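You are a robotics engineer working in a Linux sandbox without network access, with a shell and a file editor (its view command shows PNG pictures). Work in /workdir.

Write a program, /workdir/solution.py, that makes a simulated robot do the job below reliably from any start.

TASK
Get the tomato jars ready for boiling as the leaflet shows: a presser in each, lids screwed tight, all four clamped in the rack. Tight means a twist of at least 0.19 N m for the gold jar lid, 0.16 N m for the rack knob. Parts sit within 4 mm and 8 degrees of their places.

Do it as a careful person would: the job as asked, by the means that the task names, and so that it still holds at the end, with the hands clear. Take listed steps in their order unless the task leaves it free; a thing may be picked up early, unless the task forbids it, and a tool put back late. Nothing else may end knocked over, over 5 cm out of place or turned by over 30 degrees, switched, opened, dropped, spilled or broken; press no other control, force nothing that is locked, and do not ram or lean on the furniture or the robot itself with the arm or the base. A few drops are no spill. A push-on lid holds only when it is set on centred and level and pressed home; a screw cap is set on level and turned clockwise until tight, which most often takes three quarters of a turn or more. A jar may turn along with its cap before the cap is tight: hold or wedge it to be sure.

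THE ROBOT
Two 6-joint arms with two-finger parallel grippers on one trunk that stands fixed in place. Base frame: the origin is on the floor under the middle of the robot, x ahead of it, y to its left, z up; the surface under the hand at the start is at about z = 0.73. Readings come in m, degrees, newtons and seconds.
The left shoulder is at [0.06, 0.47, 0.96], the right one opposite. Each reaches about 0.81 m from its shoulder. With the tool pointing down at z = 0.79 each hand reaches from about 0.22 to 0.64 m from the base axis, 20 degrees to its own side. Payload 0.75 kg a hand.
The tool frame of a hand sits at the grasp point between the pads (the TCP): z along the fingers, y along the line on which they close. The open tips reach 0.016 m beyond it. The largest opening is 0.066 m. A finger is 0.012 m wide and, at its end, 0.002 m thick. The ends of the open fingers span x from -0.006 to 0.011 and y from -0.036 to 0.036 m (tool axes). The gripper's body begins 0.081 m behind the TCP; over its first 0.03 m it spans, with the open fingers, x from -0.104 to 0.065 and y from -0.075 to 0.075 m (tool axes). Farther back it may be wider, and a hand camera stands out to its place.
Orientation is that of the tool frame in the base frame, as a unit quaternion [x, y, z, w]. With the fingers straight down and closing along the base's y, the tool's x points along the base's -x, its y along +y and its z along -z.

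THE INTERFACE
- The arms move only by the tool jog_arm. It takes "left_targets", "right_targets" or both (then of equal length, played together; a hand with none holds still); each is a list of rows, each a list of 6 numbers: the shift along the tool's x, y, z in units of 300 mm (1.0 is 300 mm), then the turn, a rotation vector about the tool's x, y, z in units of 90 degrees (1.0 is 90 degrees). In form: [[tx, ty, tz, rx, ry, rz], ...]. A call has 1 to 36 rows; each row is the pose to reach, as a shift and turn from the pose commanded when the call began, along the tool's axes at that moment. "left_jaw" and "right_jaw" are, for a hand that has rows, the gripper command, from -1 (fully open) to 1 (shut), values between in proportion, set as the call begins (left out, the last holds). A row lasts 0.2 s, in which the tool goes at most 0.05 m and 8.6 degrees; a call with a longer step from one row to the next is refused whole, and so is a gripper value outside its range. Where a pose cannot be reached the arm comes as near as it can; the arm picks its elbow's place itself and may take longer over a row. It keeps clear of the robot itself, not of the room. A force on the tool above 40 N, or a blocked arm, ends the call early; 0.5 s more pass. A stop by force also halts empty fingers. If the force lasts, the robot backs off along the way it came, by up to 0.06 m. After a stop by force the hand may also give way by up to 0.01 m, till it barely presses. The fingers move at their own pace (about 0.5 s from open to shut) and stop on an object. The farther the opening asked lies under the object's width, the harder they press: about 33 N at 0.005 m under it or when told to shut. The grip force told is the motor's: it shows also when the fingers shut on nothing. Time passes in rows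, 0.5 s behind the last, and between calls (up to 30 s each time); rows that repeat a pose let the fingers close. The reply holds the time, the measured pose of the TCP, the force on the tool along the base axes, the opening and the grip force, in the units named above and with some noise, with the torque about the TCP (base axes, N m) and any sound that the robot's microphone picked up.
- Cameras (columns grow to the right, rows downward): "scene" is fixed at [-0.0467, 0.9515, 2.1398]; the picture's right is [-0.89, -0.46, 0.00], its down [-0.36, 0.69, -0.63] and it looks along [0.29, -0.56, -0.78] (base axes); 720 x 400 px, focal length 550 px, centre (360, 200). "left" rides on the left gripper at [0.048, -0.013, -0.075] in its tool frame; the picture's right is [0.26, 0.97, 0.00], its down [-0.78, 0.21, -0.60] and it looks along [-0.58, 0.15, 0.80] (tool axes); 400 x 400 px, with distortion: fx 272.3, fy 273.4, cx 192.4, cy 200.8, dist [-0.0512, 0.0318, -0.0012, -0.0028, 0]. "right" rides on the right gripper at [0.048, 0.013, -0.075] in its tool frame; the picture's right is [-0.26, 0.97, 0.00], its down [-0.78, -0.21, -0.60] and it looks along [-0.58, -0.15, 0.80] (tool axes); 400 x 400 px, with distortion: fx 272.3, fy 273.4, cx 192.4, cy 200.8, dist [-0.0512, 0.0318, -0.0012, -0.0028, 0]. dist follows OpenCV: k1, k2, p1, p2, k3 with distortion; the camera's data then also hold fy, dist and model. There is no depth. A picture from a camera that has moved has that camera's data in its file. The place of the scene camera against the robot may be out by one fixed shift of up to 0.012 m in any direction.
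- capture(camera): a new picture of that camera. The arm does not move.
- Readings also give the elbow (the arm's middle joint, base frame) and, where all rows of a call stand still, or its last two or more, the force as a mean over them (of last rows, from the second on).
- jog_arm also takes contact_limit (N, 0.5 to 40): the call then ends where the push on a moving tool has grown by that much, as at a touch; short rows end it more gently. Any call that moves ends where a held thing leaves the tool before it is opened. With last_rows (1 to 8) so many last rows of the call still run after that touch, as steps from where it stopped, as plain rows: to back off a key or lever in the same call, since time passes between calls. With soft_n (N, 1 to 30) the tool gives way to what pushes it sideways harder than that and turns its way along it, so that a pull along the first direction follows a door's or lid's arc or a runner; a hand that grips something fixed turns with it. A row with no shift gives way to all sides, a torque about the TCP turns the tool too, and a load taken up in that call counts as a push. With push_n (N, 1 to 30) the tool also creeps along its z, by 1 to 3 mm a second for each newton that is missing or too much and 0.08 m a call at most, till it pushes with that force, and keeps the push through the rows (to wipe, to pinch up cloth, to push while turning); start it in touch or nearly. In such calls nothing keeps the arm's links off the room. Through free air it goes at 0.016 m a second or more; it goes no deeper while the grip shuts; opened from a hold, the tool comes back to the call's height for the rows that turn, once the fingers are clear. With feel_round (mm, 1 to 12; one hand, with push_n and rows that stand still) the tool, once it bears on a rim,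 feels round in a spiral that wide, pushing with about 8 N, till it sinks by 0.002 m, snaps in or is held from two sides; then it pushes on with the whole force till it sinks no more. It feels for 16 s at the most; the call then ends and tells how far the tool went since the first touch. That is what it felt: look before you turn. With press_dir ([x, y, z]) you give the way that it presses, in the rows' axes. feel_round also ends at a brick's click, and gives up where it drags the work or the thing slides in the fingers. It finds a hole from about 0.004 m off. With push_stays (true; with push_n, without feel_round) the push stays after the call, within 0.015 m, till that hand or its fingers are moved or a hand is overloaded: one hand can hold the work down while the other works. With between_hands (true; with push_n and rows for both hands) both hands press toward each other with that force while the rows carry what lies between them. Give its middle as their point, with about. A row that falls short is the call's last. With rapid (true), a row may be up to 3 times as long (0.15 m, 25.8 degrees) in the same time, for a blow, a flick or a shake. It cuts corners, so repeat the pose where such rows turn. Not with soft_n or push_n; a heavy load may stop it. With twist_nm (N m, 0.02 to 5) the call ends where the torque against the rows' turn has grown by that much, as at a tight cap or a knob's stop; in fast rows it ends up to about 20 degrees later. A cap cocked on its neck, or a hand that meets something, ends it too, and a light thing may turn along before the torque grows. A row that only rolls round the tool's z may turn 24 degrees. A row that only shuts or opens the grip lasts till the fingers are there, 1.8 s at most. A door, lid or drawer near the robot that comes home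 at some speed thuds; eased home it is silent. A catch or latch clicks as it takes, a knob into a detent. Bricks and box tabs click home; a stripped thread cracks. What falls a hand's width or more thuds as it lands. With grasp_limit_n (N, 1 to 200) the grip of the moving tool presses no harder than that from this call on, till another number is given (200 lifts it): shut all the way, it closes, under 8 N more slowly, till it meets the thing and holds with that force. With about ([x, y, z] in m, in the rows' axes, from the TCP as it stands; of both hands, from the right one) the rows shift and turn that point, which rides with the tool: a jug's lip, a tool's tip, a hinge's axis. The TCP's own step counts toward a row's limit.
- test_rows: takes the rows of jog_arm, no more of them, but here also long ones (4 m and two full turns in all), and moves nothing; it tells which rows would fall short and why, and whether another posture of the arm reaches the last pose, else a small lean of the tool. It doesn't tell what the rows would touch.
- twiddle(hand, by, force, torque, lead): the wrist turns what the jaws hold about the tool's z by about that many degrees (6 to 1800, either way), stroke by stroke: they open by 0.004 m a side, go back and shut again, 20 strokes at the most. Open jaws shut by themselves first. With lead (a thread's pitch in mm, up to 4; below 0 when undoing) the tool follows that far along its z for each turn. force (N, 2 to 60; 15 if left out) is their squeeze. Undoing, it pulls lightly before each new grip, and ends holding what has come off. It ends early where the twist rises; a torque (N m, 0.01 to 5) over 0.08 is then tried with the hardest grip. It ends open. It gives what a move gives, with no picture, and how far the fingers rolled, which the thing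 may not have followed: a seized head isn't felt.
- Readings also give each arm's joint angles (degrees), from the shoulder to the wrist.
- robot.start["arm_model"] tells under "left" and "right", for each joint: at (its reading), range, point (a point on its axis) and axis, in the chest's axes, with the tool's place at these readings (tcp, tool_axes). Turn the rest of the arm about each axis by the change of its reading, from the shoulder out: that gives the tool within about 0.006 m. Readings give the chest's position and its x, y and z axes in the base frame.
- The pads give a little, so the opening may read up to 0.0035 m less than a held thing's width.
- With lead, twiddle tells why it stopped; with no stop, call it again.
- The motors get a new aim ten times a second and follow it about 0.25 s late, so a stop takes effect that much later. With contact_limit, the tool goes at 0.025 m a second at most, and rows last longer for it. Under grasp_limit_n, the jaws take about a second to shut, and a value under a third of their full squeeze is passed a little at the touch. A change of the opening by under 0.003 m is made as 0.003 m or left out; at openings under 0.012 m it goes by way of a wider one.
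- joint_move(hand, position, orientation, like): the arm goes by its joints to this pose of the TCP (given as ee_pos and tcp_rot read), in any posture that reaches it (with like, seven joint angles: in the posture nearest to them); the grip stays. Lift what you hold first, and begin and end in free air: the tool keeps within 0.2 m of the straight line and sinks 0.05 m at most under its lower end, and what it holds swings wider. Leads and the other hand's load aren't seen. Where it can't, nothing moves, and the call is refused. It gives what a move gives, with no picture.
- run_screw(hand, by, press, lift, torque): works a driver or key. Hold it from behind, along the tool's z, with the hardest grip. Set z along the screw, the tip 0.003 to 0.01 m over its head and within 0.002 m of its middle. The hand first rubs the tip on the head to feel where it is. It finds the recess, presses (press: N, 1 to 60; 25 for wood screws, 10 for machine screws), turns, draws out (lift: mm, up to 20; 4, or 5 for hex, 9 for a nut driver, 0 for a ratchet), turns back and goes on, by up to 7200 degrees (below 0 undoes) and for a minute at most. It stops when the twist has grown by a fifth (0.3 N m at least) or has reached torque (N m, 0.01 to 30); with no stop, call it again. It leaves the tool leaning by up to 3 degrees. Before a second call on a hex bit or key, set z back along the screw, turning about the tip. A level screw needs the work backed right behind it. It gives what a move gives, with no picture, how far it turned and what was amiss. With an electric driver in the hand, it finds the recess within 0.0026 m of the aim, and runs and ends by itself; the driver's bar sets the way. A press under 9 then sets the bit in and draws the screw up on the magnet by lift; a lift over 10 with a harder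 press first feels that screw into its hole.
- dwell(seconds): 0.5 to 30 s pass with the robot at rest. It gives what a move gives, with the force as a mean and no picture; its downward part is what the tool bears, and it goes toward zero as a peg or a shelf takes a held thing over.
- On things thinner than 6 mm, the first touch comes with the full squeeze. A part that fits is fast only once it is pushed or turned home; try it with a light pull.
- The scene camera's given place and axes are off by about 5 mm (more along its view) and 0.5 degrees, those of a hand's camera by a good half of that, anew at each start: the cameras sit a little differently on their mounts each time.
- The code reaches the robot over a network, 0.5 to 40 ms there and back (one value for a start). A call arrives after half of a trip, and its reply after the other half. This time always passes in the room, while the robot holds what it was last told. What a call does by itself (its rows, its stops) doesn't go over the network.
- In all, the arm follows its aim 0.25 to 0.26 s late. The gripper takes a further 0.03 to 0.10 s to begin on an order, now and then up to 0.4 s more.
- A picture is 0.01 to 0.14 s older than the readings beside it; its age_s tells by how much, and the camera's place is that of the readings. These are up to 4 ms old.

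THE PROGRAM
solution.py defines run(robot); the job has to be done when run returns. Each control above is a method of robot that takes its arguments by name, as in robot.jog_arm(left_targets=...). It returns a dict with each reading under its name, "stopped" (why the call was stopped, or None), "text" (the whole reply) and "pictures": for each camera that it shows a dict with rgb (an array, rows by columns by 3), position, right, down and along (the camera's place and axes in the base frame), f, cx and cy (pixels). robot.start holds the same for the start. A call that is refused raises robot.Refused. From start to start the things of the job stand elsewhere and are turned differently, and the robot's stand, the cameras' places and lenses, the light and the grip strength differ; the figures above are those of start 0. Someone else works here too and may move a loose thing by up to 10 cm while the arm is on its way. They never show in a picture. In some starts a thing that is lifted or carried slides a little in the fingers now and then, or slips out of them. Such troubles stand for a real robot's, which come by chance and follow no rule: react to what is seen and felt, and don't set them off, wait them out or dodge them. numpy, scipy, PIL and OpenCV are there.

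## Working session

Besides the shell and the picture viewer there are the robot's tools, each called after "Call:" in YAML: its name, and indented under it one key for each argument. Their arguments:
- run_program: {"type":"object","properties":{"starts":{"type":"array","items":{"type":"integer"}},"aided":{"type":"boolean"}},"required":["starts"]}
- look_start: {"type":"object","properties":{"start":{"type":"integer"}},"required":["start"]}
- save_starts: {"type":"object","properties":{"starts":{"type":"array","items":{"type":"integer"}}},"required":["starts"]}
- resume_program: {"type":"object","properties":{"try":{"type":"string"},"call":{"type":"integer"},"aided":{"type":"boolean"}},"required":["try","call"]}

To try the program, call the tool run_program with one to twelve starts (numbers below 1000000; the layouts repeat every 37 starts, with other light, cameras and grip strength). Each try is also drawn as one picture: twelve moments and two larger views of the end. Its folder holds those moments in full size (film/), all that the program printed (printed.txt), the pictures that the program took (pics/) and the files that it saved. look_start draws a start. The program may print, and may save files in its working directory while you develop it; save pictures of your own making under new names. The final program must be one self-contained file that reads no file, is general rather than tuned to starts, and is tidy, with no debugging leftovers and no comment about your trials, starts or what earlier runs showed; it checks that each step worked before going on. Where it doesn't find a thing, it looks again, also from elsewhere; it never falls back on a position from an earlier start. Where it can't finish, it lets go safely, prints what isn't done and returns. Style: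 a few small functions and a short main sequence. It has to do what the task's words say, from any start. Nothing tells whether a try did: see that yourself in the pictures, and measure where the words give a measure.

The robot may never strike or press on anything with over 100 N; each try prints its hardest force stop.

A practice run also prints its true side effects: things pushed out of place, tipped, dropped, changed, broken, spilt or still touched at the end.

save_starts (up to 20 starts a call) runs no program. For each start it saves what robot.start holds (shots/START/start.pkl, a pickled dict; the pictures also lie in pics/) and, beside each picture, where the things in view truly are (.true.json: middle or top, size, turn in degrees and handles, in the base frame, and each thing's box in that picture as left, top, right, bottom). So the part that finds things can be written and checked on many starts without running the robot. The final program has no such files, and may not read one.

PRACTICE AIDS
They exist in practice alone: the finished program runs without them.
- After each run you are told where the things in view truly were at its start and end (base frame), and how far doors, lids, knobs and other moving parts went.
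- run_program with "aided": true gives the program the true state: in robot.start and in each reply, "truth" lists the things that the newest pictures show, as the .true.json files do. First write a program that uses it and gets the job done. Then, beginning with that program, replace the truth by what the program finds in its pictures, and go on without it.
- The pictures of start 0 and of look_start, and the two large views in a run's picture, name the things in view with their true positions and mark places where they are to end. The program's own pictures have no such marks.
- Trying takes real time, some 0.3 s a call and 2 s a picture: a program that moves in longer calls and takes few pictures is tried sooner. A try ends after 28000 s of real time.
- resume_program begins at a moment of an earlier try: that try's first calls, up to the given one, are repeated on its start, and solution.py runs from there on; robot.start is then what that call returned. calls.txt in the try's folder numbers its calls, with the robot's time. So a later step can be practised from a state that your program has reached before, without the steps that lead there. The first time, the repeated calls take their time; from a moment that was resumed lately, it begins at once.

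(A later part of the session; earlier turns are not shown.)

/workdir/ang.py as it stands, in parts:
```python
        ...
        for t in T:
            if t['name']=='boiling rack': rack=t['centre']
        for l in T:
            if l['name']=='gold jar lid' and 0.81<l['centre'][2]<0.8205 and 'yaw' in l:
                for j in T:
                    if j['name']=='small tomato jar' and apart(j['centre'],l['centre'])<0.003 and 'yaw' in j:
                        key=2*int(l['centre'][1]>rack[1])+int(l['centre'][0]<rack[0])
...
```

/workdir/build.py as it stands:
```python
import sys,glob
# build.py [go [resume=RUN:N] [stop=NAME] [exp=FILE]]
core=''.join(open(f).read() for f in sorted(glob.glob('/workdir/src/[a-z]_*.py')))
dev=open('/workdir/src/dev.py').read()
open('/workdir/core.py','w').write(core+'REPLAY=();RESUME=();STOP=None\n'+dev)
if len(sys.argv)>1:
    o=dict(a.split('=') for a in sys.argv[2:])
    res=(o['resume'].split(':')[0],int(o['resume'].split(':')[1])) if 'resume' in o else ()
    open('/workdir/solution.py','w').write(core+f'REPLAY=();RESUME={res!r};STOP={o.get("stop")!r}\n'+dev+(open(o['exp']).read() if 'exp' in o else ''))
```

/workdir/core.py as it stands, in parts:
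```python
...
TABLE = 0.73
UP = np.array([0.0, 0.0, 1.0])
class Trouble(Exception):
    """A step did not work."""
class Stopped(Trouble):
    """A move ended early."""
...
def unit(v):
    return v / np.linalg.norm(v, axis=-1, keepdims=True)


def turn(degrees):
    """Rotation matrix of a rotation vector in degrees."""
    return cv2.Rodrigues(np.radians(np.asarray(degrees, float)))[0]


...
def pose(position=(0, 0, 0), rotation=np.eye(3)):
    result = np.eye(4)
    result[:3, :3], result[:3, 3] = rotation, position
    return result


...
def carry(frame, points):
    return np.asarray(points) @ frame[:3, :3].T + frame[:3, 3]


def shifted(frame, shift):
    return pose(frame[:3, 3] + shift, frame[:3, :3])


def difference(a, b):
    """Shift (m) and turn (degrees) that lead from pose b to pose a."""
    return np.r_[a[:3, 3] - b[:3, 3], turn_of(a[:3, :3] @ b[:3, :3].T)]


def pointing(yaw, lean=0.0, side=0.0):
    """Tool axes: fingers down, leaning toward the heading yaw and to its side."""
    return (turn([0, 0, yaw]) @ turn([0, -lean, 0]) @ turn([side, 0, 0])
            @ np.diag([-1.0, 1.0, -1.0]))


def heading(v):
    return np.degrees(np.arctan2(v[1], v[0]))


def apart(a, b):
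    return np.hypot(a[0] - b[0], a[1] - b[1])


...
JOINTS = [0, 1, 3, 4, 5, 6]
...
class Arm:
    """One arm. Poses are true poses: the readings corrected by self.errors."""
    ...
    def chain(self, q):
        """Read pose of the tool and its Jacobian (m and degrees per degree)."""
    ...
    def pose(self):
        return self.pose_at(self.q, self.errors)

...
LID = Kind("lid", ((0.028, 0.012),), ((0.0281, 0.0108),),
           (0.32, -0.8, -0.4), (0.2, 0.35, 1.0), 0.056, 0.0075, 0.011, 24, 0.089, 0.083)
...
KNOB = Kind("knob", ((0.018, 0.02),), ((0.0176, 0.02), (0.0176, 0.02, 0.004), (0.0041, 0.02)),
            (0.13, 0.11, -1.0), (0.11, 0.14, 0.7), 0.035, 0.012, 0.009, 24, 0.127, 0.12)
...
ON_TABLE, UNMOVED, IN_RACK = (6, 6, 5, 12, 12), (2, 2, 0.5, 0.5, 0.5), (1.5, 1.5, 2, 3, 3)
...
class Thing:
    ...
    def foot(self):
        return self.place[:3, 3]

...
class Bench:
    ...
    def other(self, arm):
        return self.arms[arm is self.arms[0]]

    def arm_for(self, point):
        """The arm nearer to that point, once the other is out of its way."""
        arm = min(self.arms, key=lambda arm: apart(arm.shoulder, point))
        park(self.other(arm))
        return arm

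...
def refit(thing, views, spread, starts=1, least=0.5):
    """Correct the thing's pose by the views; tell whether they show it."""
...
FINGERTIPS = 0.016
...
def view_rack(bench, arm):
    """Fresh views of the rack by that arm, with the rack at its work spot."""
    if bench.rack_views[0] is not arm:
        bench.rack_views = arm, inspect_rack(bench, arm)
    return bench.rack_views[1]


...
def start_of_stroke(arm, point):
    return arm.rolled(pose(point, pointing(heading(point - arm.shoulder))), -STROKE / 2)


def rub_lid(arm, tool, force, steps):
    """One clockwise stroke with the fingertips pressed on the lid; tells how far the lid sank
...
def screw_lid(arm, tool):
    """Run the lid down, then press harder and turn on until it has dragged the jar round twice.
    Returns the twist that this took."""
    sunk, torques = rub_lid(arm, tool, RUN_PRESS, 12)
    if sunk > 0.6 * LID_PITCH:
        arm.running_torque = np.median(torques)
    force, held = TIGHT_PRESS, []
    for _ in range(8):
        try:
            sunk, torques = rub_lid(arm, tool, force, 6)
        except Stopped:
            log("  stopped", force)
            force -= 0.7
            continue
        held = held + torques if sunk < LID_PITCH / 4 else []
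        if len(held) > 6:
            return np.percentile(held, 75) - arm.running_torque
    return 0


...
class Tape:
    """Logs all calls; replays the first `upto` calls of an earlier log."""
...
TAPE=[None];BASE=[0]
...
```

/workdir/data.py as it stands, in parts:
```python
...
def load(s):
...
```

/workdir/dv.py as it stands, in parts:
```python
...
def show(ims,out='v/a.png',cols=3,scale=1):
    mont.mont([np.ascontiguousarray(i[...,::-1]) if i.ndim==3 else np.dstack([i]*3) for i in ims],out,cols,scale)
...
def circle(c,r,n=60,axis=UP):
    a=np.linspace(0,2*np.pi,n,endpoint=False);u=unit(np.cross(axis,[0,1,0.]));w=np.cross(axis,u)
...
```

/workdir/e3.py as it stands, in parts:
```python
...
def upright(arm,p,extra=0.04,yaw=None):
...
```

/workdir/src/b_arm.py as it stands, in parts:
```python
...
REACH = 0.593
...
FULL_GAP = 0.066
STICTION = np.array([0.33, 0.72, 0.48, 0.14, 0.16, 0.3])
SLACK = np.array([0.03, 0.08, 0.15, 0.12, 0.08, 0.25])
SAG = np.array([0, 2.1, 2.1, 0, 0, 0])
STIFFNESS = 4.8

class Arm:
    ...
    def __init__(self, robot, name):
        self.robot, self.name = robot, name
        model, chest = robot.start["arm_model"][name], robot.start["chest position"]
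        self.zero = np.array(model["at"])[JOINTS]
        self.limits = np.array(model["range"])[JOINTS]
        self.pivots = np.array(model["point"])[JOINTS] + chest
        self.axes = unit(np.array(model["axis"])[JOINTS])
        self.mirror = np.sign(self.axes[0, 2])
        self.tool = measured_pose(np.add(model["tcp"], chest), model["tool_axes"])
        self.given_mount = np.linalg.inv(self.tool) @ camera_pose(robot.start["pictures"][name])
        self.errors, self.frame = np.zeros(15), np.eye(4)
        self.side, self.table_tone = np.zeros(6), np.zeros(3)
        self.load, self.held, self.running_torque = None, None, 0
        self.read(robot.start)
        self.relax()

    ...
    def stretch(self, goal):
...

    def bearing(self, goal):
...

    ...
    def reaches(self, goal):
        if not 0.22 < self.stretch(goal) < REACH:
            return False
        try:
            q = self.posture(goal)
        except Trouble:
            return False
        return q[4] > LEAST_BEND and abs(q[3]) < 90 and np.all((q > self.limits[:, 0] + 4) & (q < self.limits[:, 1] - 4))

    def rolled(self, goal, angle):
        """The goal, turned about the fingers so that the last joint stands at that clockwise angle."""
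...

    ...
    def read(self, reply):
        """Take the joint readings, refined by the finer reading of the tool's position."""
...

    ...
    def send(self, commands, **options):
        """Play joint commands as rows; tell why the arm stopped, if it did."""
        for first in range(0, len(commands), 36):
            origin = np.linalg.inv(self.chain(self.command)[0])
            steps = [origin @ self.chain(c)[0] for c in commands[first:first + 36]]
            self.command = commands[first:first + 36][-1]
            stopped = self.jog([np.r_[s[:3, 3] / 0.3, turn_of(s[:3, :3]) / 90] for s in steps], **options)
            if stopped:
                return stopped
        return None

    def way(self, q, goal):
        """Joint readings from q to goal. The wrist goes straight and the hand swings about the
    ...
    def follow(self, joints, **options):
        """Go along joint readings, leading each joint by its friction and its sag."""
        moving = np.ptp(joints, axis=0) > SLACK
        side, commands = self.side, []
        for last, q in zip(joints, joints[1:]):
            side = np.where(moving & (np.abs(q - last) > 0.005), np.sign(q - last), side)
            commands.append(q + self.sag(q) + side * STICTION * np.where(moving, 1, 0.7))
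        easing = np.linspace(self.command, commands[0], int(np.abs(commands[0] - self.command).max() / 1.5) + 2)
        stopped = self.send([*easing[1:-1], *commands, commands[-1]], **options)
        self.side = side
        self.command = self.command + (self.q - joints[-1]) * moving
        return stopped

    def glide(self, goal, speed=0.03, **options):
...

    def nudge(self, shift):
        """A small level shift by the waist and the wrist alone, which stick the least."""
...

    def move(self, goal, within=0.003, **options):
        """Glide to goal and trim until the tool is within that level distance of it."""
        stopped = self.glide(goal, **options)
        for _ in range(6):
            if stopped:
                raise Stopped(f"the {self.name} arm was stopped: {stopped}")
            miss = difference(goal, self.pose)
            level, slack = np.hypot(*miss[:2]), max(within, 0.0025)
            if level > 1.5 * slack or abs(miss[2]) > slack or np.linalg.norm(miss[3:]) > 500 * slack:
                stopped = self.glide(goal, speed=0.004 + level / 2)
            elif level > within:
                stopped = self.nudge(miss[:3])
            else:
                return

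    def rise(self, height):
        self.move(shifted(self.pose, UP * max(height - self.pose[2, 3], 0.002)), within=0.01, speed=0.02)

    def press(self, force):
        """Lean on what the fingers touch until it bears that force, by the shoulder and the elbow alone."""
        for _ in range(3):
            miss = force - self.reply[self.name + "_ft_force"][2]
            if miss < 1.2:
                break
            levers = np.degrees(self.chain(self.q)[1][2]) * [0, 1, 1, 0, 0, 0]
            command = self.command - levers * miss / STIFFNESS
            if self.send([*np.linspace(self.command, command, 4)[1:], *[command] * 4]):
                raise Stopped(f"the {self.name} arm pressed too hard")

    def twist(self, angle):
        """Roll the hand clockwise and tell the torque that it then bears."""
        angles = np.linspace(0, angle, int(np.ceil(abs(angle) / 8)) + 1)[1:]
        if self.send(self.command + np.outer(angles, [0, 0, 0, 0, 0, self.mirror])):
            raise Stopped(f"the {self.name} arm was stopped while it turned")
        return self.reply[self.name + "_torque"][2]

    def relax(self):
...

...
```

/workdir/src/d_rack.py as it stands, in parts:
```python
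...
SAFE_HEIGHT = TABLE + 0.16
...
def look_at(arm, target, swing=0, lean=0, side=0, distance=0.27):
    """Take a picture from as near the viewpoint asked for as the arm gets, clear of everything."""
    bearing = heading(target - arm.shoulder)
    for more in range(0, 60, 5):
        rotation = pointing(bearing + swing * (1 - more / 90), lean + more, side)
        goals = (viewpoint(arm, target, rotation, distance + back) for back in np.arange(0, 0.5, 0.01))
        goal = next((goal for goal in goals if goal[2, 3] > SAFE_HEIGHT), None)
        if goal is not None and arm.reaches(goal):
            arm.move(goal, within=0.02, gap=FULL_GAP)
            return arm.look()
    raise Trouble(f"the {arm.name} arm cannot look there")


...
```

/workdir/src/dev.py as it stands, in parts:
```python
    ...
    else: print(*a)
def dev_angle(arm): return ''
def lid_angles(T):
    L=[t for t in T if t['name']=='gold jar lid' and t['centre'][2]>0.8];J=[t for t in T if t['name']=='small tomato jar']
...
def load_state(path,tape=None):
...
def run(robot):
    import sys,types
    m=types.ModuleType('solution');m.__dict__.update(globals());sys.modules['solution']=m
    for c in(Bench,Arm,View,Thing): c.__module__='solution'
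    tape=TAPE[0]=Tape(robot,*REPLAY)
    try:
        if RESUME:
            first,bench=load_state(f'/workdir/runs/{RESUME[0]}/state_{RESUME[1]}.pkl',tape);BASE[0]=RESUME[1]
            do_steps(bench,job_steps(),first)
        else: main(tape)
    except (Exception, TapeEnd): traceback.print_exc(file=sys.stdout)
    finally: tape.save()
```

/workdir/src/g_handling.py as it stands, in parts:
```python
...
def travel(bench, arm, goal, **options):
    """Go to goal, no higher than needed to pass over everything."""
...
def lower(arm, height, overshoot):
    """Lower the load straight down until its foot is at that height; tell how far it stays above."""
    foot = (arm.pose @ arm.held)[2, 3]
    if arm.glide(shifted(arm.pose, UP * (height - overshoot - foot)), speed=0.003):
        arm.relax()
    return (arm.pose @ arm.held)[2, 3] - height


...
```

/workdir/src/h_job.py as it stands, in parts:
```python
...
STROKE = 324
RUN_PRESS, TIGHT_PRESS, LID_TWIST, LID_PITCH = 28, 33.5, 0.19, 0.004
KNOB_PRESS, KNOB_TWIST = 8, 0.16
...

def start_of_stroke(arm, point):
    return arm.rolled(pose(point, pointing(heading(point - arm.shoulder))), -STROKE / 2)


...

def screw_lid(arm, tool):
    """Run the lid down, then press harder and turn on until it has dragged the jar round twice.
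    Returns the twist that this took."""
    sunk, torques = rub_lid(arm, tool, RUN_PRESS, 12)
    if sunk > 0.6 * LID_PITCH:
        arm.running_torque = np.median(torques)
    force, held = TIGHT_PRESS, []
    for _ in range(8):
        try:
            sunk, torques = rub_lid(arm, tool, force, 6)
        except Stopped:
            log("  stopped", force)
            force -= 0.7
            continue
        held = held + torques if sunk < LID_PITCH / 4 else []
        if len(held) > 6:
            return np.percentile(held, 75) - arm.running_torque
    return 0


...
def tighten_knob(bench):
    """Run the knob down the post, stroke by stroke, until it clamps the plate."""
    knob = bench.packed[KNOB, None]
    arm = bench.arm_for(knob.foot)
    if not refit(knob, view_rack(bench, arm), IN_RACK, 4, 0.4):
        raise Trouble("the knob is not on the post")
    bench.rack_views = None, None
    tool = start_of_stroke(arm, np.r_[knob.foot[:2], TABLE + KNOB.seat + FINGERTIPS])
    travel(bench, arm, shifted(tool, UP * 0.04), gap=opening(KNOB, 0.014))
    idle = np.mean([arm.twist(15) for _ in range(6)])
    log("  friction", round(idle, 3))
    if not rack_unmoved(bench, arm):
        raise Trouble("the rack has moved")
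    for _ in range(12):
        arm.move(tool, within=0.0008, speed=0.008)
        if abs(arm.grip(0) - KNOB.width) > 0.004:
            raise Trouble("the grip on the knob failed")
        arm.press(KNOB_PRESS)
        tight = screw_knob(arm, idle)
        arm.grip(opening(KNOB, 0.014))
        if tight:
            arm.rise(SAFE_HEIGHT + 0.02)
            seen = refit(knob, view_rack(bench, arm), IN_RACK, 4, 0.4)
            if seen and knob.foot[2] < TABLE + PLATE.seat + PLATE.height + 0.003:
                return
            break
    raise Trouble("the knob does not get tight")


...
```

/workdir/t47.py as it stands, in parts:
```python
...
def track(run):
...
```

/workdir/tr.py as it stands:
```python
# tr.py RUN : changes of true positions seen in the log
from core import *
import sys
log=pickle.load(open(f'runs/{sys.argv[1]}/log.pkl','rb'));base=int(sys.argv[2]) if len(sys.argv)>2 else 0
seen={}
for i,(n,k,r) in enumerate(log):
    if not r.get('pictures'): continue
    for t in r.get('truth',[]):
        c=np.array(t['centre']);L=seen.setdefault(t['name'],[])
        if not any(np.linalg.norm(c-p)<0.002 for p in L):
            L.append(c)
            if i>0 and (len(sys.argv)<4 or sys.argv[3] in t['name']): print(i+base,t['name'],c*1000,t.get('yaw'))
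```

```bash
cd /workdir && cat > t49.py <<'EOF'
from dv import *
log=pickle.load(open('runs/034_start5/log.pkl','rb'))
R=[r for n,k,r in log[870:1080] if 'left_ee_pos' in r]
print(len(R),np.std([r['left_joint angles'] for r in R],0),np.std([r['left_ee_pos'] for r in R],0)*1000,np.degrees(2*np.std([r['left_tcp_rot'] for r in R],0)),np.std([r['left_torque'] for r in R],0),np.std([r['left_elbow'] for r in R],0)*1000)
D=pickle.load(open('v/track.pkl','rb'))
# stiction from reversals in consecutive small moves
for s in D:
  for h,R in D[s].items():
    if len(R)<30: continue
    dc,dq=R[:,1:7],R[:,7:13];o=[]
    for j in range(5):
        m=(np.diff(R[:,0])==1)&(dq[1:,j]*dq[:-1,j]<0)&(np.abs(dq[1:,j])>.08)&(np.abs(dq[:-1,j])>.08)&(dc[1:,j]*dc[:-1,j]<0)&(dc[1:,j]*dq[1:,j]>0)
        e=((dc-dq)[1:,j]*np.sign(dc[1:,j]))[m]/2
        o.append('%.2f±%.2f(%d)'%(np.median(e),1.48*np.median(np.abs(e-np.median(e))),len(e)))
    print(s,h[0],*o)
EOF
python t49.py 2>/dev/null
```

```text
210 [  0.11   0.39   0.     0.7    0.23   0.76 112.26] [0.9  1.06 1.66] [62.58 74.22  0.6   0.98] [0.13 0.12 0.09] [0.73 1.16 1.6 ]
1 l 0.29±0.04(4) 0.87±0.00(1) nan±nan(0) 0.01±0.07(4) 0.19±0.08(9)
3 l 0.29±0.04(49) 0.52±0.01(3) 0.36±0.16(12) -0.02±0.12(16) 0.07±0.13(52)
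3 r 0.30±0.02(8) 0.89±0.00(1) 0.46±0.00(1) -0.03±0.01(3) 0.09±0.11(14)
5 l 0.28±0.04(49) nan±nan(0) 0.41±0.10(13) 0.06±0.08(11) 0.08±0.14(56)
5 r 0.30±0.03(10) 0.57±0.06(2) 0.33±0.08(7) -0.02±0.13(7) 0.10±0.14(29)
8 l 0.25±0.05(180) 0.73±0.05(3) 0.35±0.20(20) -0.02±0.09(21) 0.08±0.13(77)
8 r 0.28±0.03(45) nan±nan(0) 0.33±0.10(6) 0.03±0.21(10) 0.10±0.12(42)
12 l 0.31±0.04(6) nan±nan(0) 0.13±0.08(6) 0.02±0.14(5) 0.12±0.15(15)
14 l 0.30±0.06(10) 0.59±0.20(2) 0.35±0.07(9) -0.00±0.09(12) 0.07±0.13(35)
14 r 0.31±0.02(11) 0.80±0.08(2) 0.36±0.15(2) -0.05±0.04(7) 0.10±0.15(27)
17 l 0.31±0.04(12) 0.56±0.00(1) 0.22±0.16(6) -0.06±0.07(6) 0.06±0.17(28)
17 r 0.30±0.04(34) 0.81±0.29(2) 0.16±0.10(12) -0.02±0.02(8) 0.02±0.14(47)
23 l 0.22±0.05(113) 0.74±0.04(2) 0.20±0.18(27) -0.05±0.05(14) 0.01±0.18(59)
```

```bash
cd /workdir && cat > t50.py <<'EOF'
from dv import *
log=pickle.load(open('runs/034_start5/log.pkl','rb'))
R=[r for n,k,r in log[880:1080] if 'left_ee_pos' in r]
h='right'
print(len(R),np.std([r[h+'_joint angles'] for r in R],0),np.std([r[h+'_ee_pos'] for r in R],0)*1000,np.degrees(2*np.std([r[h+'_tcp_rot'] for r in R],0)),np.std([r[h+'_torque'] for r in R],0)*100,np.std([r[h+'_ft_force'] for r in R],0),np.std([r[h+'_elbow'] for r in R],0)*1000)
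a=Arm(Tape(None,'034_start5',0),h);E=[]
for n,k,r in log:
    if h+'_targets' in k:
        q=np.array(r[h+'_joint angles'])[JOINTS];E.append(difference(pose(r[h+'_ee_pos'],Rotation.from_quat(r[h+'_tcp_rot']).as_matrix()),a.chain(q)[0]))
E=np.array(E)*[1e3,1e3,1e3,1,1,1];print(E.mean(0),E.std(0))
EOF
python t50.py
```

```text
200 [0.   0.   0.   0.05 0.   0.   0.05] [0.08 0.09 0.07] [0.06 0.   0.   0.  ] [1.99 2.37 2.14] [0.53 0.57 0.54] [0. 0. 0.]
[-0.   -0.07  0.06 -0.01  0.01  0.01] [0.27 0.25 0.3  0.06 0.06 0.06]
```

```bash
cd /workdir && cat > t51.py <<'EOF'
from dv import *
D=pickle.load(open('v/track.pkl','rb'))
ims=[]
for j in (0,2,3,4):
    im=np.full((400,400,3),255,np.uint8);k=130
    cv2.line(im,(0,200),(400,200),(200,200,200));cv2.line(im,(200,0),(200,400),(200,200,200));cv2.line(im,(0,400),(400,0),(200,200,200))
    for s in D:
      for h,R in D[s].items():
        if len(R)<30: continue
        dc,dq=R[:,1:7],R[:,7:13]
        m=(np.diff(R[:,0])==1)&(np.abs(dq[:-1,j])>.15)&(R[1:,27]<8)&(R[:-1,27]<8)
        sg=np.sign(dq[:-1,j])[m]
        for x,y in zip(dc[1:,j][m]*sg,dq[1:,j][m]*sg): cv2.circle(im,(int(200+k*x),int(200-k*y)),1,(255,0,0) if s==23 else (0,0,255) if s==8 else (0,0,0),-1)
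    ims.append(im)
show(ims,cols=4)
EOF
python t51.py
```

```text
(no output)
```

View /workdir/v/a.png

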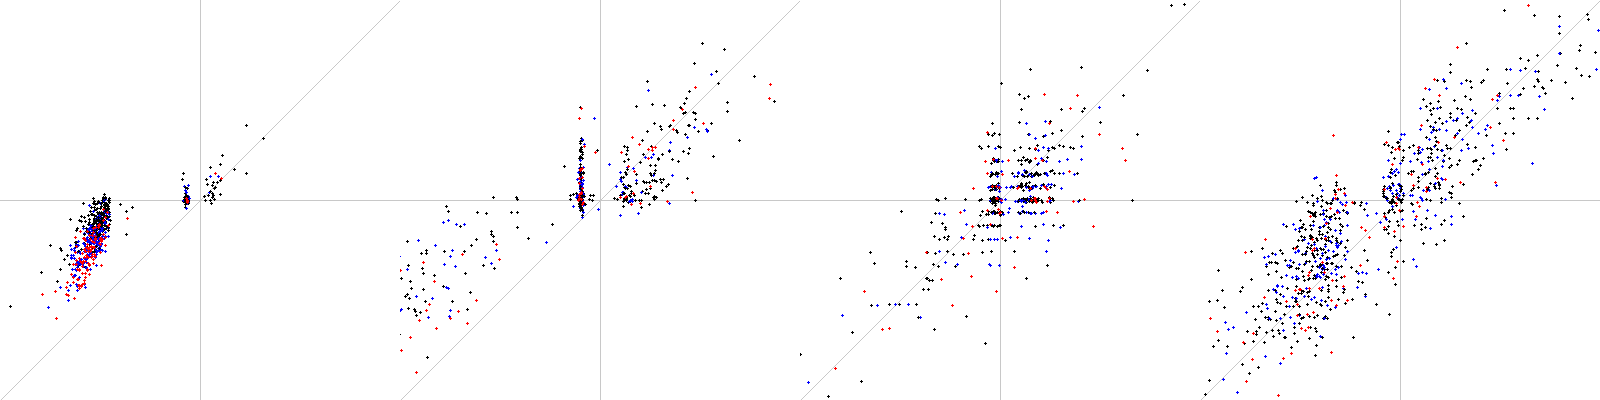

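```bash
cd /workdir && python - <<'EOF'
def sub(p,*pairs):
    s=open(p).read()
    for a,b in zip(pairs[::2],pairs[1::2]):
        assert s.count(a)==1,(p,a,s.count(a));s=s.replace(a,b)
    open(p,'w').write(s)
open('ed.py','w').write('''def sub(p,*pairs):
    s=open(p).read()
    for a,b in zip(pairs[::2],pairs[1::2]):
        assert s.count(a)==1,(p,a,s.count(a));s=s.replace(a,b)
    open(p,'w').write(s)
def between(p,a,b,new):
    s=open(p).read();i=s.index(a);j=s.index(b,i+1);open(p,'w').write(s[:i]+new+s[j:])
''')
from ed import *
sub('src/b_arm.py',
'STICTION = np.array([0.33, 0.72, 0.48, 0.14, 0.16, 0.3])','STICTION = np.array([0.25, 0.68, 0.35, 0.02, 0.08, 0.25])',
'STIFFNESS = 4.8','STIFFNESS = np.array([1, 4.8, 4.8, 1.4, 1, 0.43])',
'np.where(moving, 1, 0.7)','np.where(moving, 1, 0.4)',
'if not 0.22 < self.stretch(goal) < REACH:','if not 0.22 < self.stretch(goal) < REACH or abs(self.bearing(goal)) > 90:',
'''            if stopped:
                return stopped
        return None
''','''            if stopped:
                self.command = self.q
                return stopped
        return None
''',
'''        self.side = side
        self.command = self.command + (self.q - joints[-1]) * moving
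''','''        self.side = side
        if not stopped:
            self.command = self.command + (self.q - joints[-1]) * moving
''',
'stopped = self.nudge(miss[:3])','stopped = self.nudge(0.8 * miss[:3])',
'''        for _ in range(6):
            if stopped:''','''        for _ in range(8):
            if stopped:''',
'''            else:
                return

    def rise''','''            else:
                return
        if stopped or np.linalg.norm(difference(goal, self.pose)[:3]) > within + 0.004:
            raise Trouble(f"the {self.name} arm does not get where it should")

    def rise''')
between('src/b_arm.py','    def press(self','    def twist(','''    def bear(self, force):
        """Push what the fingers touch by that much more force (base axes)."""
        command = self.command + np.degrees(self.chain(self.q)[1][:3]).T @ force / STIFFNESS
        if self.send([*np.linspace(self.command, command, 4)[1:], *[command] * 4]):
            raise Stopped(f"the {self.name} arm pressed too hard")

    def press(self, force):
        """Press down until what the fingers touch bears that force."""
        for _ in range(3):
            miss = force - self.reply[self.name + "_ft_force"][2]
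            if miss > 1.2:
                self.bear(-miss * UP)

''')
sub('src/g_handling.py','''    if arm.glide(shifted(arm.pose, UP * (height - overshoot - foot)), speed=0.003):
        arm.relax()
''','''    arm.glide(shifted(arm.pose, UP * (height - overshoot - foot)), speed=0.003)
''')
sub('src/d_rack.py','''    for more in range(0, 60, 5):
        rotation = pointing(bearing + swing * (1 - more / 90), lean + more, side)''','''    for more in sorted(range(-40, 60, 5), key=abs):
        rotation = pointing(bearing + swing * (1 - max(more, 0) / 90), lean + more, side)''')
EOF
cat > e11.py <<'EOF'

def tighten_lid(bench, cup):
    lid = bench.packed[LID, cup]
    arm = bench.arm_for(lid.foot)
    refit(lid, view_rack(bench, arm), IN_RACK, 4)
    bench.rack_views = None, None
    tool = start_of_stroke(arm, carry(lid.place, UP * LID.height) + UP * FINGERTIPS)
    travel(bench, arm, shifted(tool, UP * 0.02), gap=0.044)
    def angle():
        TAPE[0].capture(camera=bench.other(arm).name);T=TAPE[0].truth
        f=lambda n:min((t for t in T if t['name']==n),key=lambda t:apart(t['centre'],lid.foot))
        l,j,r=f('gold jar lid'),f('small tomato jar'),f('boiling rack')
        return (j['yaw']-l['yaw']) if apart(l['centre'],lid.foot)<.03>apart(j['centre'],lid.foot) else np.nan,j['yaw'],j['tilt'],j['centre'][:2],r['centre'][:2]
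    a0=angle()[0]
    rub_lid(arm, tool, 26, 12)
    tool=arm.rolled(tool,-90)
    arm.move(shifted(tool, UP * 0.006), within=0.0008, speed=0.005)
    arm.glide(shifted(arm.pose, UP * (tool[2, 3] - 0.002 - arm.pose[2, 3])), speed=0.003)
    out=unit((tool[:3,3]-arm.shoulder)*[1,1,0]);ax=np.array([out,np.cross(UP,out),UP]);p0=tool[:3,3]
    def rep(w,t=0,pic=True):
        a=angle() if pic else None
        log('   ',w,'d',ax@(arm.pose[:3,3]-p0)*1000,'F',ax@arm.reply[arm.name+'_ft_force'],'t',t,*(((a[0]-a0-180)%360+180,*a[1:]) if pic else ()))
    try:
        arm.press(30);rep('pressed',pic=False)
        rep('base',[arm.twist(15) for _ in range(4)])
        for f in (5,4,4):
            arm.bear(out*f*(1 if cup in(0,2) else -1));rep('bear',pic=False)
            if apart(arm.pose[:3,3],p0)>.009: break
            rep('turn',[arm.twist(10) for _ in range(2)])
            if apart(arm.pose[:3,3],p0)>.009: break
    except Stopped: rep('STOP')
    arm.rise(tool[2, 3] + 0.012);rep('up')
    arm.rise(SAFE_HEIGHT)
EOF
grep "done lid 4" runs/034_start5/log.txt; python build.py go resume=034_start5:$(grep "done lid 4" runs/034_start5/log.txt | cut -d' ' -f1) "stop=tightening lid 4" exp=e11.py
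```

```text
492 done lid 4 167s
```

Call:
resume_program:
  try: "034_start5"
  call: 492
  aided: true

```text
start 5: the program ran to its end; ended at 1339 s after 201 calls; force stops 0; side effects: none; picture: runs/035_start5/film.png
truly, at the start (base frame, m): boiling rack middle [0.51, -0.093, 0.794], turned -92.0 degrees; small tomato jar middle [0.634, 0.257, 0.779], turned -9.0 degrees; jar presser middle [0.547, 0.082, 0.746], turned -174.0 degrees; small tomato jar middle [0.553, 0.166, 0.779], turned 77.0 degrees; small tomato jar middle [0.671, 0.098, 0.779], turned -11.0 degrees; jar presser middle [0.452, 0.199, 0.746], turned -90.0 degrees; small tomato jar middle [0.409, 0.123, 0.776], turned -125.0 degrees; jar presser middle [0.429, 0.281, 0.746], turned 174.0 degrees; clamp plate middle [0.641, -0.335, 0.748], turned 89.0 degrees; gold jar lid middle [0.455, -0.27, 0.744], turned -90.0 degrees; gold jar lid middle [0.404, -0.392, 0.741], turned -52.0 degrees; gold jar lid middle [0.537, -0.27, 0.744], turned -90.0 degrees; gold jar lid middle [0.583, -0.451, 0.744], turned 94.0 degrees; rack knob middle [0.515, -0.44, 0.748], turned -90.0 degrees; jar lid board middle [0.565, -0.355, 0.734], turned -90.0 degrees
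truly, at the end (base frame, m): boiling rack middle [0.304, 0.002, 0.794], turned -93.0 degrees; small tomato jar middle [0.352, 0.045, 0.778], turned -83.0 degrees; jar presser middle [0.259, 0.052, 0.807], turned 96.0 degrees; small tomato jar middle [0.255, -0.043, 0.778], turned 43.0 degrees; small tomato jar middle [0.26, 0.052, 0.778], turned -149.0 degrees; jar presser middle [0.352, 0.044, 0.807], turned -174.0 degrees; small tomato jar middle [0.347, -0.045, 0.778], turned 77.0 degrees; clamp plate middle [0.641, -0.335, 0.748], turned 89.0 degrees; gold jar lid middle [0.255, -0.043, 0.815], turned -91.0 degrees; gold jar lid middle [0.347, -0.045, 0.815], turned 27.0 degrees; gold jar lid middle [0.352, 0.045, 0.815], turned -96.0 degrees; gold jar lid middle [0.26, 0.052, 0.815], turned 131.0 degrees; rack knob middle [0.515, -0.44, 0.748], turned -90.0 degrees; tomato jar board middle [0.565, 0.165, 0.734], turned -90.0 degrees; jar lid board middle [0.565, -0.355, 0.734], turned -90.0 degrees
```

```bash
cd /workdir; cut -c1-170 runs/035_start5/log.txt
```

```text
492 == tighten_lid [0]
492   fit lid [345.82 -45.86 813.47] 1.0 0.94
513   rub 26 3.64 [0.17 0.21 0.16 0.16 0.16 0.16 0.17 0.14 0.12 0.17 0.16 0.14] [-2.6, -3.9, 19.6]
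521     pressed d [ 0.53 -1.59 -0.13] F [ 4.47 -1.1  30.1 ] t 0
526     base d [ -4.21 -12.86  -0.81] F [-1.85 -3.89 35.  ] t [0.24, 0.33, 0.31, 0.44] 341.0 78.0 0 [0.347, -0.045] [0.304, 0.002]
527     bear d [ -4.03 -12.94  -0.83] F [-2.71 -3.5  35.4 ] t 0
529     up d [ -5.24 -12.64   9.14] F [ 4.27  0.09 -4.6 ] t 0 342.0 78.0 0 [0.348, -0.045] [0.304, 0.002]
530 done tightening lid 1 238s
530 == tighten_lid [1]
534 rack [300.91   0.65] 0.9
534   fit lid [253.87 -42.51 813.39] 0.6 0.93
554   rub 26 3.37 [0.23 0.14 0.14 0.2  0.18 0.21 0.26 0.22 0.2  0.23 0.16 0.18] [-0.3, -1.4, 20.0]
566     pressed d [-0.27 -0.29 -0.26] F [-0.24 -0.44 30.7 ] t 0
571     base d [-1.93  0.14 -0.69] F [-7.98 -0.29 29.9 ] t [0.25, 0.31, 0.33, 0.35] 344.0 58.0 0 [0.257, -0.043] [0.304, 0.002]
572     bear d [-2.13  0.27 -0.67] F [ 2.84 -0.7  29.3 ] t 0
575     turn d [-3.45  0.62 -0.49] F [ 3.38 -1.66 32.4 ] t [0.32, 0.34] 346.0 43.0 0 [0.256, -0.044] [0.304, 0.002]
576     bear d [-4.01  0.58 -0.47] F [ 6.37 -0.76 30.3 ] t 0
579     turn d [-8.82  1.44 -0.56] F [ 5.51 -1.04 36.7 ] t [0.33, 0.43] 349.0 42.0 0 [0.256, -0.044] [0.304, 0.002]
580     bear d [-9.41  1.6  -0.57] F [ 5.27 -0.27 34.7 ] t 0
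582     up d [-10.58   1.79   9.37] F [ 0.18  0.08 -5.4 ] t 0 348.0 43.0 0 [0.255, -0.044] [0.304, 0.002]
583 done tightening lid 2 305s
583 == tighten_lid [2]
588 rack [300.91   2.55] 0.94
588   fit lid [349.95  44.68 814.6 ] 0.6 0.95
608   rub 26 3.18 [0.13 0.09 0.08 0.15 0.16 0.13 0.12 0.18 0.13 0.11 0.16 0.13] [-1.9, -0.4, 20.2]
615     pressed d [ 0.88 -0.45 -0.21] F [ 4.98  1.45 31.  ] t 0
620     base d [ 0.7  -2.44 -0.6 ] F [ 4.68 -0.77 29.9 ] t [0.2, 0.33, 0.3, 0.33] 344.0 -62.0 0 [0.352, 0.044] [0.304, 0.002]
621     bear d [ 0.92 -2.32 -0.61] F [-5.43  0.55 30.3 ] t 0
624     turn d [ 1.24 -0.85 -0.52] F [-8.2   0.74 30.9 ] t [0.34, 0.35] 349.0 -76.0 0 [0.354, 0.044] [0.304, 0.002]
625     bear d [ 1.6  -0.86 -0.42] F [-13.92   0.52  30.7 ] t 0
628     turn d [ 6.67 -2.88 -0.45] F [-1.15 -1.15 27.3 ] t [0.18, 0.23] 348.0 -80.0 0 [0.354, 0.045] [0.304, 0.002]
629     bear d [ 7.43 -3.04 -0.34] F [-4.83  0.02 29.1 ] t 0
632     turn d [11.95 -7.64  0.27] F [-1.29 -1.18 25.3 ] t [0.2, 0.16] 349.0 -81.0 0 [0.353, 0.045] [0.304, 0.002]
634     up d [10.   -8.39  7.5 ] F [ 2.61 -0.08 -5.4 ] t 0 348.0 -83.0 0 [0.352, 0.045] [0.304, 0.002]
635 done tightening lid 3 302s
635 == tighten_lid [3]
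639 rack [300.85   2.72] 0.96
639   fit lid [257.45  51.95 813.01] 1.0 0.94
664   rub 26 3.31 [0.14 0.16 0.13 0.14 0.14 0.07 0.06 0.13 0.15 0.11 0.07 0.13] [-1.6, 2.1, 21.7]
671     pressed d [ 1.11 -0.48  0.1 ] F [ 8.55 -0.15 30.8 ] t 0
676     base d [ 0.86 -0.55 -0.2 ] F [ 6.79 -1.31 28.  ] t [0.18, 0.3, 0.28, 0.3] 343.0 -124.0 0 [0.26, 0.051] [0.304, 0.002]
677     bear d [ 0.3  -0.59 -0.3 ] F [ 6.82 -1.   26.7 ] t 0
680     turn d [-1.32 -1.02 -0.4 ] F [ 6.65 -1.14 27.2 ] t [0.23, 0.32] 345.0 -139.0 0 [0.26, 0.051] [0.304, 0.002]
681     bear d [-1.79 -1.   -0.37] F [ 4.58 -0.61 26.5 ] t 0
684     turn d [-4.06 -0.98 -0.54] F [13.18 -1.34 30.5 ] t [0.25, 0.34] 348.0 -149.0 0 [0.259, 0.051] [0.304, 0.002]
685     bear d [-4.46 -0.9  -0.54] F [17.54 -0.07 29.  ] t 0
688     turn d [-10.11   2.54  -0.61] F [ 5.55  0.04 32.9 ] t [0.22, 0.25] 348.0 -150.0 0 [0.259, 0.052] [0.304, 0.002]
690     up d [-11.9    2.87   9.01] F [-0.48 -0.32 -5.5 ] t 0 348.0 -149.0 0 [0.26, 0.052] [0.304, 0.002]
691 done tightening lid 4 321s
```

```bash
cd /workdir && python - <<'EOF'
from ed import *
between('src/h_job.py','def start_of_stroke(','def tighten_lid(','''def upright(arm, point, roll):
    return arm.rolled(pose(point, pointing(heading(point - arm.shoulder))), roll)


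def rub_lid(arm, middle, force, stroke, steps, push=0):
    """One clockwise stroke with the fingertips pressed on the lid; tells the torques read.
    A push (1 outward, -1 inward) also wedges the jar against its cup, mostly by the fingertip
    that travels that way. The stroke ends early if the hand starts to wander off the lid."""
    way = push * unit((middle - arm.shoulder) * [1, 1, 0])
    axes = turn(-WEDGE_TILT * way) @ upright(arm, middle, -stroke / 2)[:3, :3]
    arm.move(pose(middle + UP * 0.006, axes), within=0.001, speed=0.005)
    arm.glide(shifted(arm.pose, UP * (middle[2] - 0.002 - arm.pose[2, 3])), speed=0.003)
    torques = []
    with suppress(Stopped):
        arm.press(force)
        if push:
            arm.bear(WEDGE_PUSH * way)
        while len(torques) < steps and apart(arm.pose[:3, 3], middle) < 0.0065 and arm.pose[2, 3] > middle[2] - 0.007:
            torques.append(arm.twist(stroke / steps))
        log("  rub", force, push, (arm.pose[:3, 3] - middle) * 1000, np.array(torques), arm.reply[arm.name + "_ft_force"])
    if arm.reply["stopped"]: log("  stopped", np.array(torques))
    middle[2] = np.clip(arm.pose[2, 3], middle[2] - LID_PITCH, middle[2])
    arm.rise(middle[2] + 0.01)
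    return torques


def screw_lid(arm, middle):
    """Run the lid down, then turn on in short strokes until three of them have met the full twist.
    Returns the twist reached."""
    running = rub_lid(arm, middle, LID_PRESS, STROKE, 12)
    if len(running) > 5:
        arm.running_torque = min(np.median(running), arm.running_torque + 0.03)
    twists = [0, 0, 0]
    for push in (1, -1) * 6:
        torques = rub_lid(arm, middle, LID_PRESS, 54, 6, push)[1:]
        if len(torques) > 2:
            twists.append(np.mean(sorted(torques)[-3:]) - arm.running_torque + THREAD_DRAG)
        log("   twist", round(twists[-1], 3), dev_angle(arm))
        if sorted(twists)[-3] > LID_TWIST:
            break
    return np.mean(sorted(twists)[-3:])


''')
sub('src/h_job.py','RUN_PRESS, TIGHT_PRESS, LID_TWIST, LID_PITCH = 28, 33.5, 0.19, 0.004','LID_PRESS, LID_TWIST, LID_PITCH, THREAD_DRAG = 32.5, 0.19, 0.004, 0.025\nWEDGE_PUSH, WEDGE_TILT = 7, 0.7',
'''    tool = start_of_stroke(arm, carry(lid.place, UP * LID.height) + UP * FINGERTIPS)
    travel(bench, arm, shifted(tool, UP * 0.02), gap=0.044)
''','''    middle = carry(lid.place, UP * LID.height) + UP * FINGERTIPS
    travel(bench, arm, upright(arm, middle + UP * 0.02, -STROKE / 2), gap=0.044)
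    dev_angle(arm, True)
''','screw_lid(arm, tool)','screw_lid(arm, middle)',
'start_of_stroke(arm, np.r_[knob.foot[:2], TABLE + KNOB.seat + FINGERTIPS])','upright(arm, np.r_[knob.foot[:2], TABLE + KNOB.seat + FINGERTIPS], -STROKE / 2)')
sub('src/b_arm.py','None, None, 0\n','None, None, np.inf\n')
sub('src/dev.py',"def dev_angle(arm): return ''\n",'''A0=[0]
def dev_angle(arm,first=False):
    if not TAPE[0].truth: return ''
    TAPE[0].capture(camera='left' if arm.name=='right' else 'right');T=TAPE[0].truth;p=arm.pose[:3,3]
    try:
        f=lambda n:min((t for t in T if t['name']==n),key=lambda t:apart(t['centre'],p))
        l,j=f('gold jar lid'),f('small tomato jar')
        a=(j['yaw']-l['yaw']) if apart(l['centre'],p)<.04>apart(j['centre'],p) else np.nan
        if first: A0[0]=a
        return 'angle %.0f jar %.0f'%((a-A0[0]-180)%360+180,j['yaw'])
    except Exception as e: return repr(e)
''',"first,bench=load_state(f'/workdir/runs/{RESUME[0]}/state_{RESUME[1]}.pkl',tape);BASE[0]=RESUME[1]\n","first,bench=load_state(f'/workdir/runs/{RESUME[0]}/state_{RESUME[1]}.pkl',tape);BASE[0]=RESUME[1]\n            for a in bench.arms: a.running_torque=a.running_torque or np.inf\n")
EOF
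python build.py go resume=034_start5:492 "stop=tightening lid 4" && python -c "import core"
```

```text
(no output)
```

Call:
resume_program:
  try: "034_start5"
  call: 492
  aided: true

```text
start 5: the program ran to its end; ended at 1513 s after 311 calls; force stops 0; side effects: none; picture: runs/036_start5/film.png
truly, at the start (base frame, m): boiling rack middle [0.51, -0.093, 0.794], turned -92.0 degrees; small tomato jar middle [0.634, 0.257, 0.779], turned -9.0 degrees; jar presser middle [0.547, 0.082, 0.746], turned -174.0 degrees; small tomato jar middle [0.553, 0.166, 0.779], turned 77.0 degrees; small tomato jar middle [0.671, 0.098, 0.779], turned -11.0 degrees; jar presser middle [0.452, 0.199, 0.746], turned -90.0 degrees; small tomato jar middle [0.409, 0.123, 0.776], turned -125.0 degrees; jar presser middle [0.429, 0.281, 0.746], turned 174.0 degrees; clamp plate middle [0.641, -0.335, 0.748], turned 89.0 degrees; gold jar lid middle [0.455, -0.27, 0.744], turned -90.0 degrees; gold jar lid middle [0.404, -0.392, 0.741], turned -52.0 degrees; gold jar lid middle [0.537, -0.27, 0.744], turned -90.0 degrees; gold jar lid middle [0.583, -0.451, 0.744], turned 94.0 degrees; rack knob middle [0.515, -0.44, 0.748], turned -90.0 degrees; jar lid board middle [0.565, -0.355, 0.734], turned -90.0 degrees
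truly, at the end (base frame, m): boiling rack middle [0.304, 0.002, 0.794], turned -93.0 degrees; small tomato jar middle [0.354, 0.045, 0.778], turned -134.0 degrees; small tomato jar middle [0.256, -0.043, 0.778], turned -76.0 degrees; small tomato jar middle [0.262, 0.049, 0.778], turned 162.0 degrees; jar presser middle [0.352, 0.045, 0.807], turned 135.0 degrees; small tomato jar middle [0.347, -0.045, 0.778], turned -25.0 degrees; clamp plate middle [0.641, -0.335, 0.748], turned 89.0 degrees; gold jar lid middle [0.256, -0.043, 0.815], turned 149.0 degrees; gold jar lid middle [0.347, -0.045, 0.815], turned -87.0 degrees; gold jar lid middle [0.354, 0.045, 0.815], turned -151.0 degrees; gold jar lid middle [0.262, 0.049, 0.815], turned 76.0 degrees; rack knob middle [0.515, -0.44, 0.748], turned -90.0 degrees; jar lid board middle [0.565, -0.355, 0.734], turned -90.0 degrees; tomato jar board middle [0.565, 0.165, 0.734], turned -90.0 degrees
```

```bash
cd /workdir; cut -c1-170 runs/036_start5/log.txt
```

```text
492 == tighten_lid [0]
492   fit lid [345.82 -45.86 813.47] 1.0 0.94
497   watch [-0.54  1.4  -0.08] 0.94
514   rub 32.5 0 [-0.49  1.04 -3.68] [0.18 0.16 0.22 0.23 0.21 0.21 0.16 0.21 0.2  0.2  0.21 0.2 ] [-3.0, -3.6, 28.1]
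528   rub 32.5 1 [ 1.2   0.62 -0.21] [0.22 0.32 0.4  0.34 0.44 0.44] [-2.8, -5.9, 33.0]
530    twist 0.247 angle 352 jar 60
542   rub 32.5 -1 [-1.34 -3.69 -0.42] [0.38 0.42 0.4  0.39 0.45 0.37] [-2.9, -4.9, 33.7]
544    twist 0.243 angle 352 jar 13
557   rub 32.5 1 [3.48 1.29 0.27] [0.35 0.39 0.43 0.38 0.48 0.43] [-3.6, -10.0, 32.2]
559    twist 0.267 angle 353 jar -25
559   twist 0.252
564 rack [300.87   0.82] 0.88
564   fit lid [344.36 -45.63 810.38] 2.7 0.89
564 done tightening lid 1 394s
564 == tighten_lid [1]
564   fit lid [253.79 -42.41 813.16] 0.3 0.93
569   watch [-0.3   1.54 -0.14] 0.94
585   rub 32.5 0 [ 0.38 -1.4  -3.27] [0.17 0.22 0.21 0.16 0.17 0.16 0.15 0.15 0.13 0.14 0.24 0.2 ] [-0.8, -3.4, 27.0]
599   rub 32.5 1 [-0.47  2.79 -0.15] [0.24 0.29 0.33 0.3  0.29 0.32] [-0.8, -1.8, 30.7]
601    twist 0.177 angle 348 jar 70
613   rub 32.5 -1 [-0.07 -3.71 -0.29] [0.32 0.35 0.4  0.34 0.45 0.43] [1.5, 3.7, 31.7]
615    twist 0.287 angle 348 jar 18
627   rub 32.5 1 [-0.23  0.06  0.22] [0.39 0.44 0.4  0.4  0.36 0.39] [-3.7, -9.3, 34.9]
629    twist 0.273 angle 350 jar -24
643   rub 32.5 -1 [ 0.64 -3.01  0.09] [0.32 0.31 0.48 0.32 0.44 0.41] [3.8, 4.9, 32.9]
645    twist 0.303 angle 350 jar -75
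645   twist 0.288
650 rack [301.08   0.97] 0.84
650   fit lid [252.81 -44.5  810.01] 2.5 0.88
650 done tightening lid 2 454s
650 == tighten_lid [2]
655 rack [301.11   2.79] 0.93
655   fit lid [350.38  44.64 814.32] 0.6 0.96
660   watch [-0.25 -1.63  0.38] 0.92
678   rub 32.5 0 [-1.46  1.35 -3.88] [0.13 0.07 0.07 0.11 0.07 0.08 0.13 0.13 0.2  0.12 0.14 0.06] [-1.0, 2.2, 29.8]
693   rub 32.5 1 [ 1.01 -1.49 -0.36] [0.1  0.24 0.33 0.34 0.28 0.35] [-6.6, 10.4, 33.3]
695    twist 0.25 angle 350 jar -49
706   rub 32.5 -1 [-3.25  0.83 -0.19] [0.38 0.27 0.35 0.4  0.26 0.37] [2.3, -6.5, 33.6]
708    twist 0.283 angle 351 jar -101
723   rub 32.5 1 [-0.95 -1.21  0.18] [0.36 0.28 0.36 0.36 0.2  0.31] [-8.8, 10.5, 31.8]
725    twist 0.253 angle 352 jar -134
725   twist 0.262
730 rack [301.14   2.8 ] 0.94
730   fit lid [351.41  46.12 810.22] 0.6 0.96
730 done tightening lid 3 417s
730 == tighten_lid [3]
730   fit lid [257.75  52.18 813.09] 0.9 0.95
736   watch [-0.26 -1.7   0.44] 0.94
752   rub 32.5 0 [ 0.26 -0.34 -2.56] [0.13 0.12 0.16 0.19 0.16 0.1  0.09 0.1  0.12 0.13 0.12 0.15] [1.3, -3.9, 26.5]
766   rub 32.5 1 [ 1.38 -2.12 -0.43] [0.14 0.25 0.29 0.27 0.36 0.3 ] [-0.8, 0.7, 33.9]
768    twist 0.217 angle 350 jar -112
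782   rub 32.5 -1 [-0.11  3.06 -0.16] [0.19 0.37 0.35 0.37 0.37 0.33] [2.6, -4.8, 31.9]
784    twist 0.27 angle 352 jar -160
795   rub 32.5 1 [ 0.31 -2.36  0.02] [0.27 0.31 0.47 0.37 0.34 0.3 ] [-4.1, 4.6, 32.1]
797    twist 0.293 angle 354 jar 162
797   twist 0.26
802 rack [301.21   2.87] 0.94
802   fit lid [259.45  50.28 809.68] 1.0 0.9
802 done tightening lid 4 377s
```

```bash
cd /workdir && grep -B14 -A18 "TROUBLE" runs/034_start8/log.txt | cut -c1-200; python tr.py 034_start8 0 presser | tail -9; echo; grep -B10 -A3 "caught" runs/034_start23/log.txt | cut -c1-200;  python tr.py 034_start23 0 rack; grep -c caught runs/034*/log.txt
```

```text
380   fit presser [349.92  46.17 800.09] 1.2 0.94
380 done presser 3 132s
380 == pack ['presser', 3]
380   fit jar [256.82  50.88 737.2 ] 0.4 0.83
384   fit presser [541.54 169.61 738.62] 0.3 0.92
384   plan [28.98  8.  ]
392   fit presser [541.55 169.91 737.79] 0.6 0.92
401   gripped 10.7 [ 2.57 -0.11  8.54]
404   held [ 0.18  0.02 -0.48 -0.05 -0.04  0.  ] 0.88
405   watch [ 0.23 -2.01 -0.36] 0.92
412   over [ 1.35  0.13 23.72]
414   down [ 2.47 -1.4   2.31] [-0.9, -0.2, 8.6]
420 rack [302.29   3.76] 0.91
420   fit presser [260.78  51.71 799.89] 0.3 0.93
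420 TROUBLE a presser does not sit right
447 rack [301.92   2.81] 0.88
447 survey [('p', 259, 50), ('c', 655, -278), ('l', 593, -419), ('l', 542, -322), ('l', 468, -235), ('l', 427, -334), ('k', 519, -400)]
447 == pack ['presser', 3]
452 rack [302.32   3.76] 0.91
452   fit jar [258.9   50.95 737.26] 0.4 0.75
456   fit presser [260.34  51.46 800.88] 0.7 0.91
456   plan [29.98  0.  ]
464   fit presser [260.33  51.49 800.12] 0.7 0.94
479   gripped 10.4 [ 5.41 -0.01 15.97]
482   held [-0.09  0.08  0.28 -0.25  1.88 -0.  ] 0.89
483   watch [-0.1  -2.01 -0.04] 0.9
490   over [ 1.71  0.72 23.29]
492   down [ 2.12 -0.58  1.81] [-0.4, 0.4, 11.0]
498 rack [302.22   3.84] 0.9
498   fit presser [261.03  50.72 799.64] 0.3 0.93
498 done presser 4 431s
498 == pack ['lid', 0]
503 rack [302.27   1.66] 0.86
364 jar presser [344.  49. 841.] 70.0
378 jar presser [342.  46. 807.] 70.0
404 jar presser [250.  49. 842.] 66.0
418 jar presser [253.  50. 807.] 63.0
482 jar presser [253.  48. 842.] 63.0
774 jar presser [251. -44. 807.] 16.0
861 jar presser [251.  50. 807.] 63.0
861 jar presser [344.  49. 807.] 95.0
995 jar presser [248. -41. 807.] 13.0

355   fit jar [341.76  46.33 735.81] 0.5 0.78
355 done jar 3 165s
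355 == pack ['jar', 3]
359   fit jar [596.24 176.1  737.83] 0.7 0.85
359   plan [26.7 20. ]
362   fit jar [596.72 176.42 737.79] 0.7 0.81
375   gripped 55.4 [ 3.34 -0.63 11.4 ]
380   held [ 5.12 -0.76 -2.52  0.78  0.32  0.  ] 0.63
381   watch [1.05 1.8  0.82] 0.91
388   over [-2.83 -2.12 29.61]
389   caught [249.79  37.97 764.04]
390 TROUBLE a jar does not go into its seat
396   held [-2.43  1.23  3.1  -0.1  -0.5   0.  ] 0.68
428 rack [295.6    0.92] 0.87
100 boiling rack [530.  16. 794.] 2.0
159 boiling rack [504.  41. 796.] 0.0
220 boiling rack [287.  -7. 794.] -2.0
259 boiling rack [286.  -5. 794.] -1.0
runs/034_start1/log.txt:0
runs/034_start12/log.txt:0
runs/034_start14/log.txt:0
runs/034_start17/log.txt:1
runs/034_start23/log.txt:1
runs/034_start3/log.txt:0
runs/034_start5/log.txt:0
runs/034_start8/log.txt:1
```

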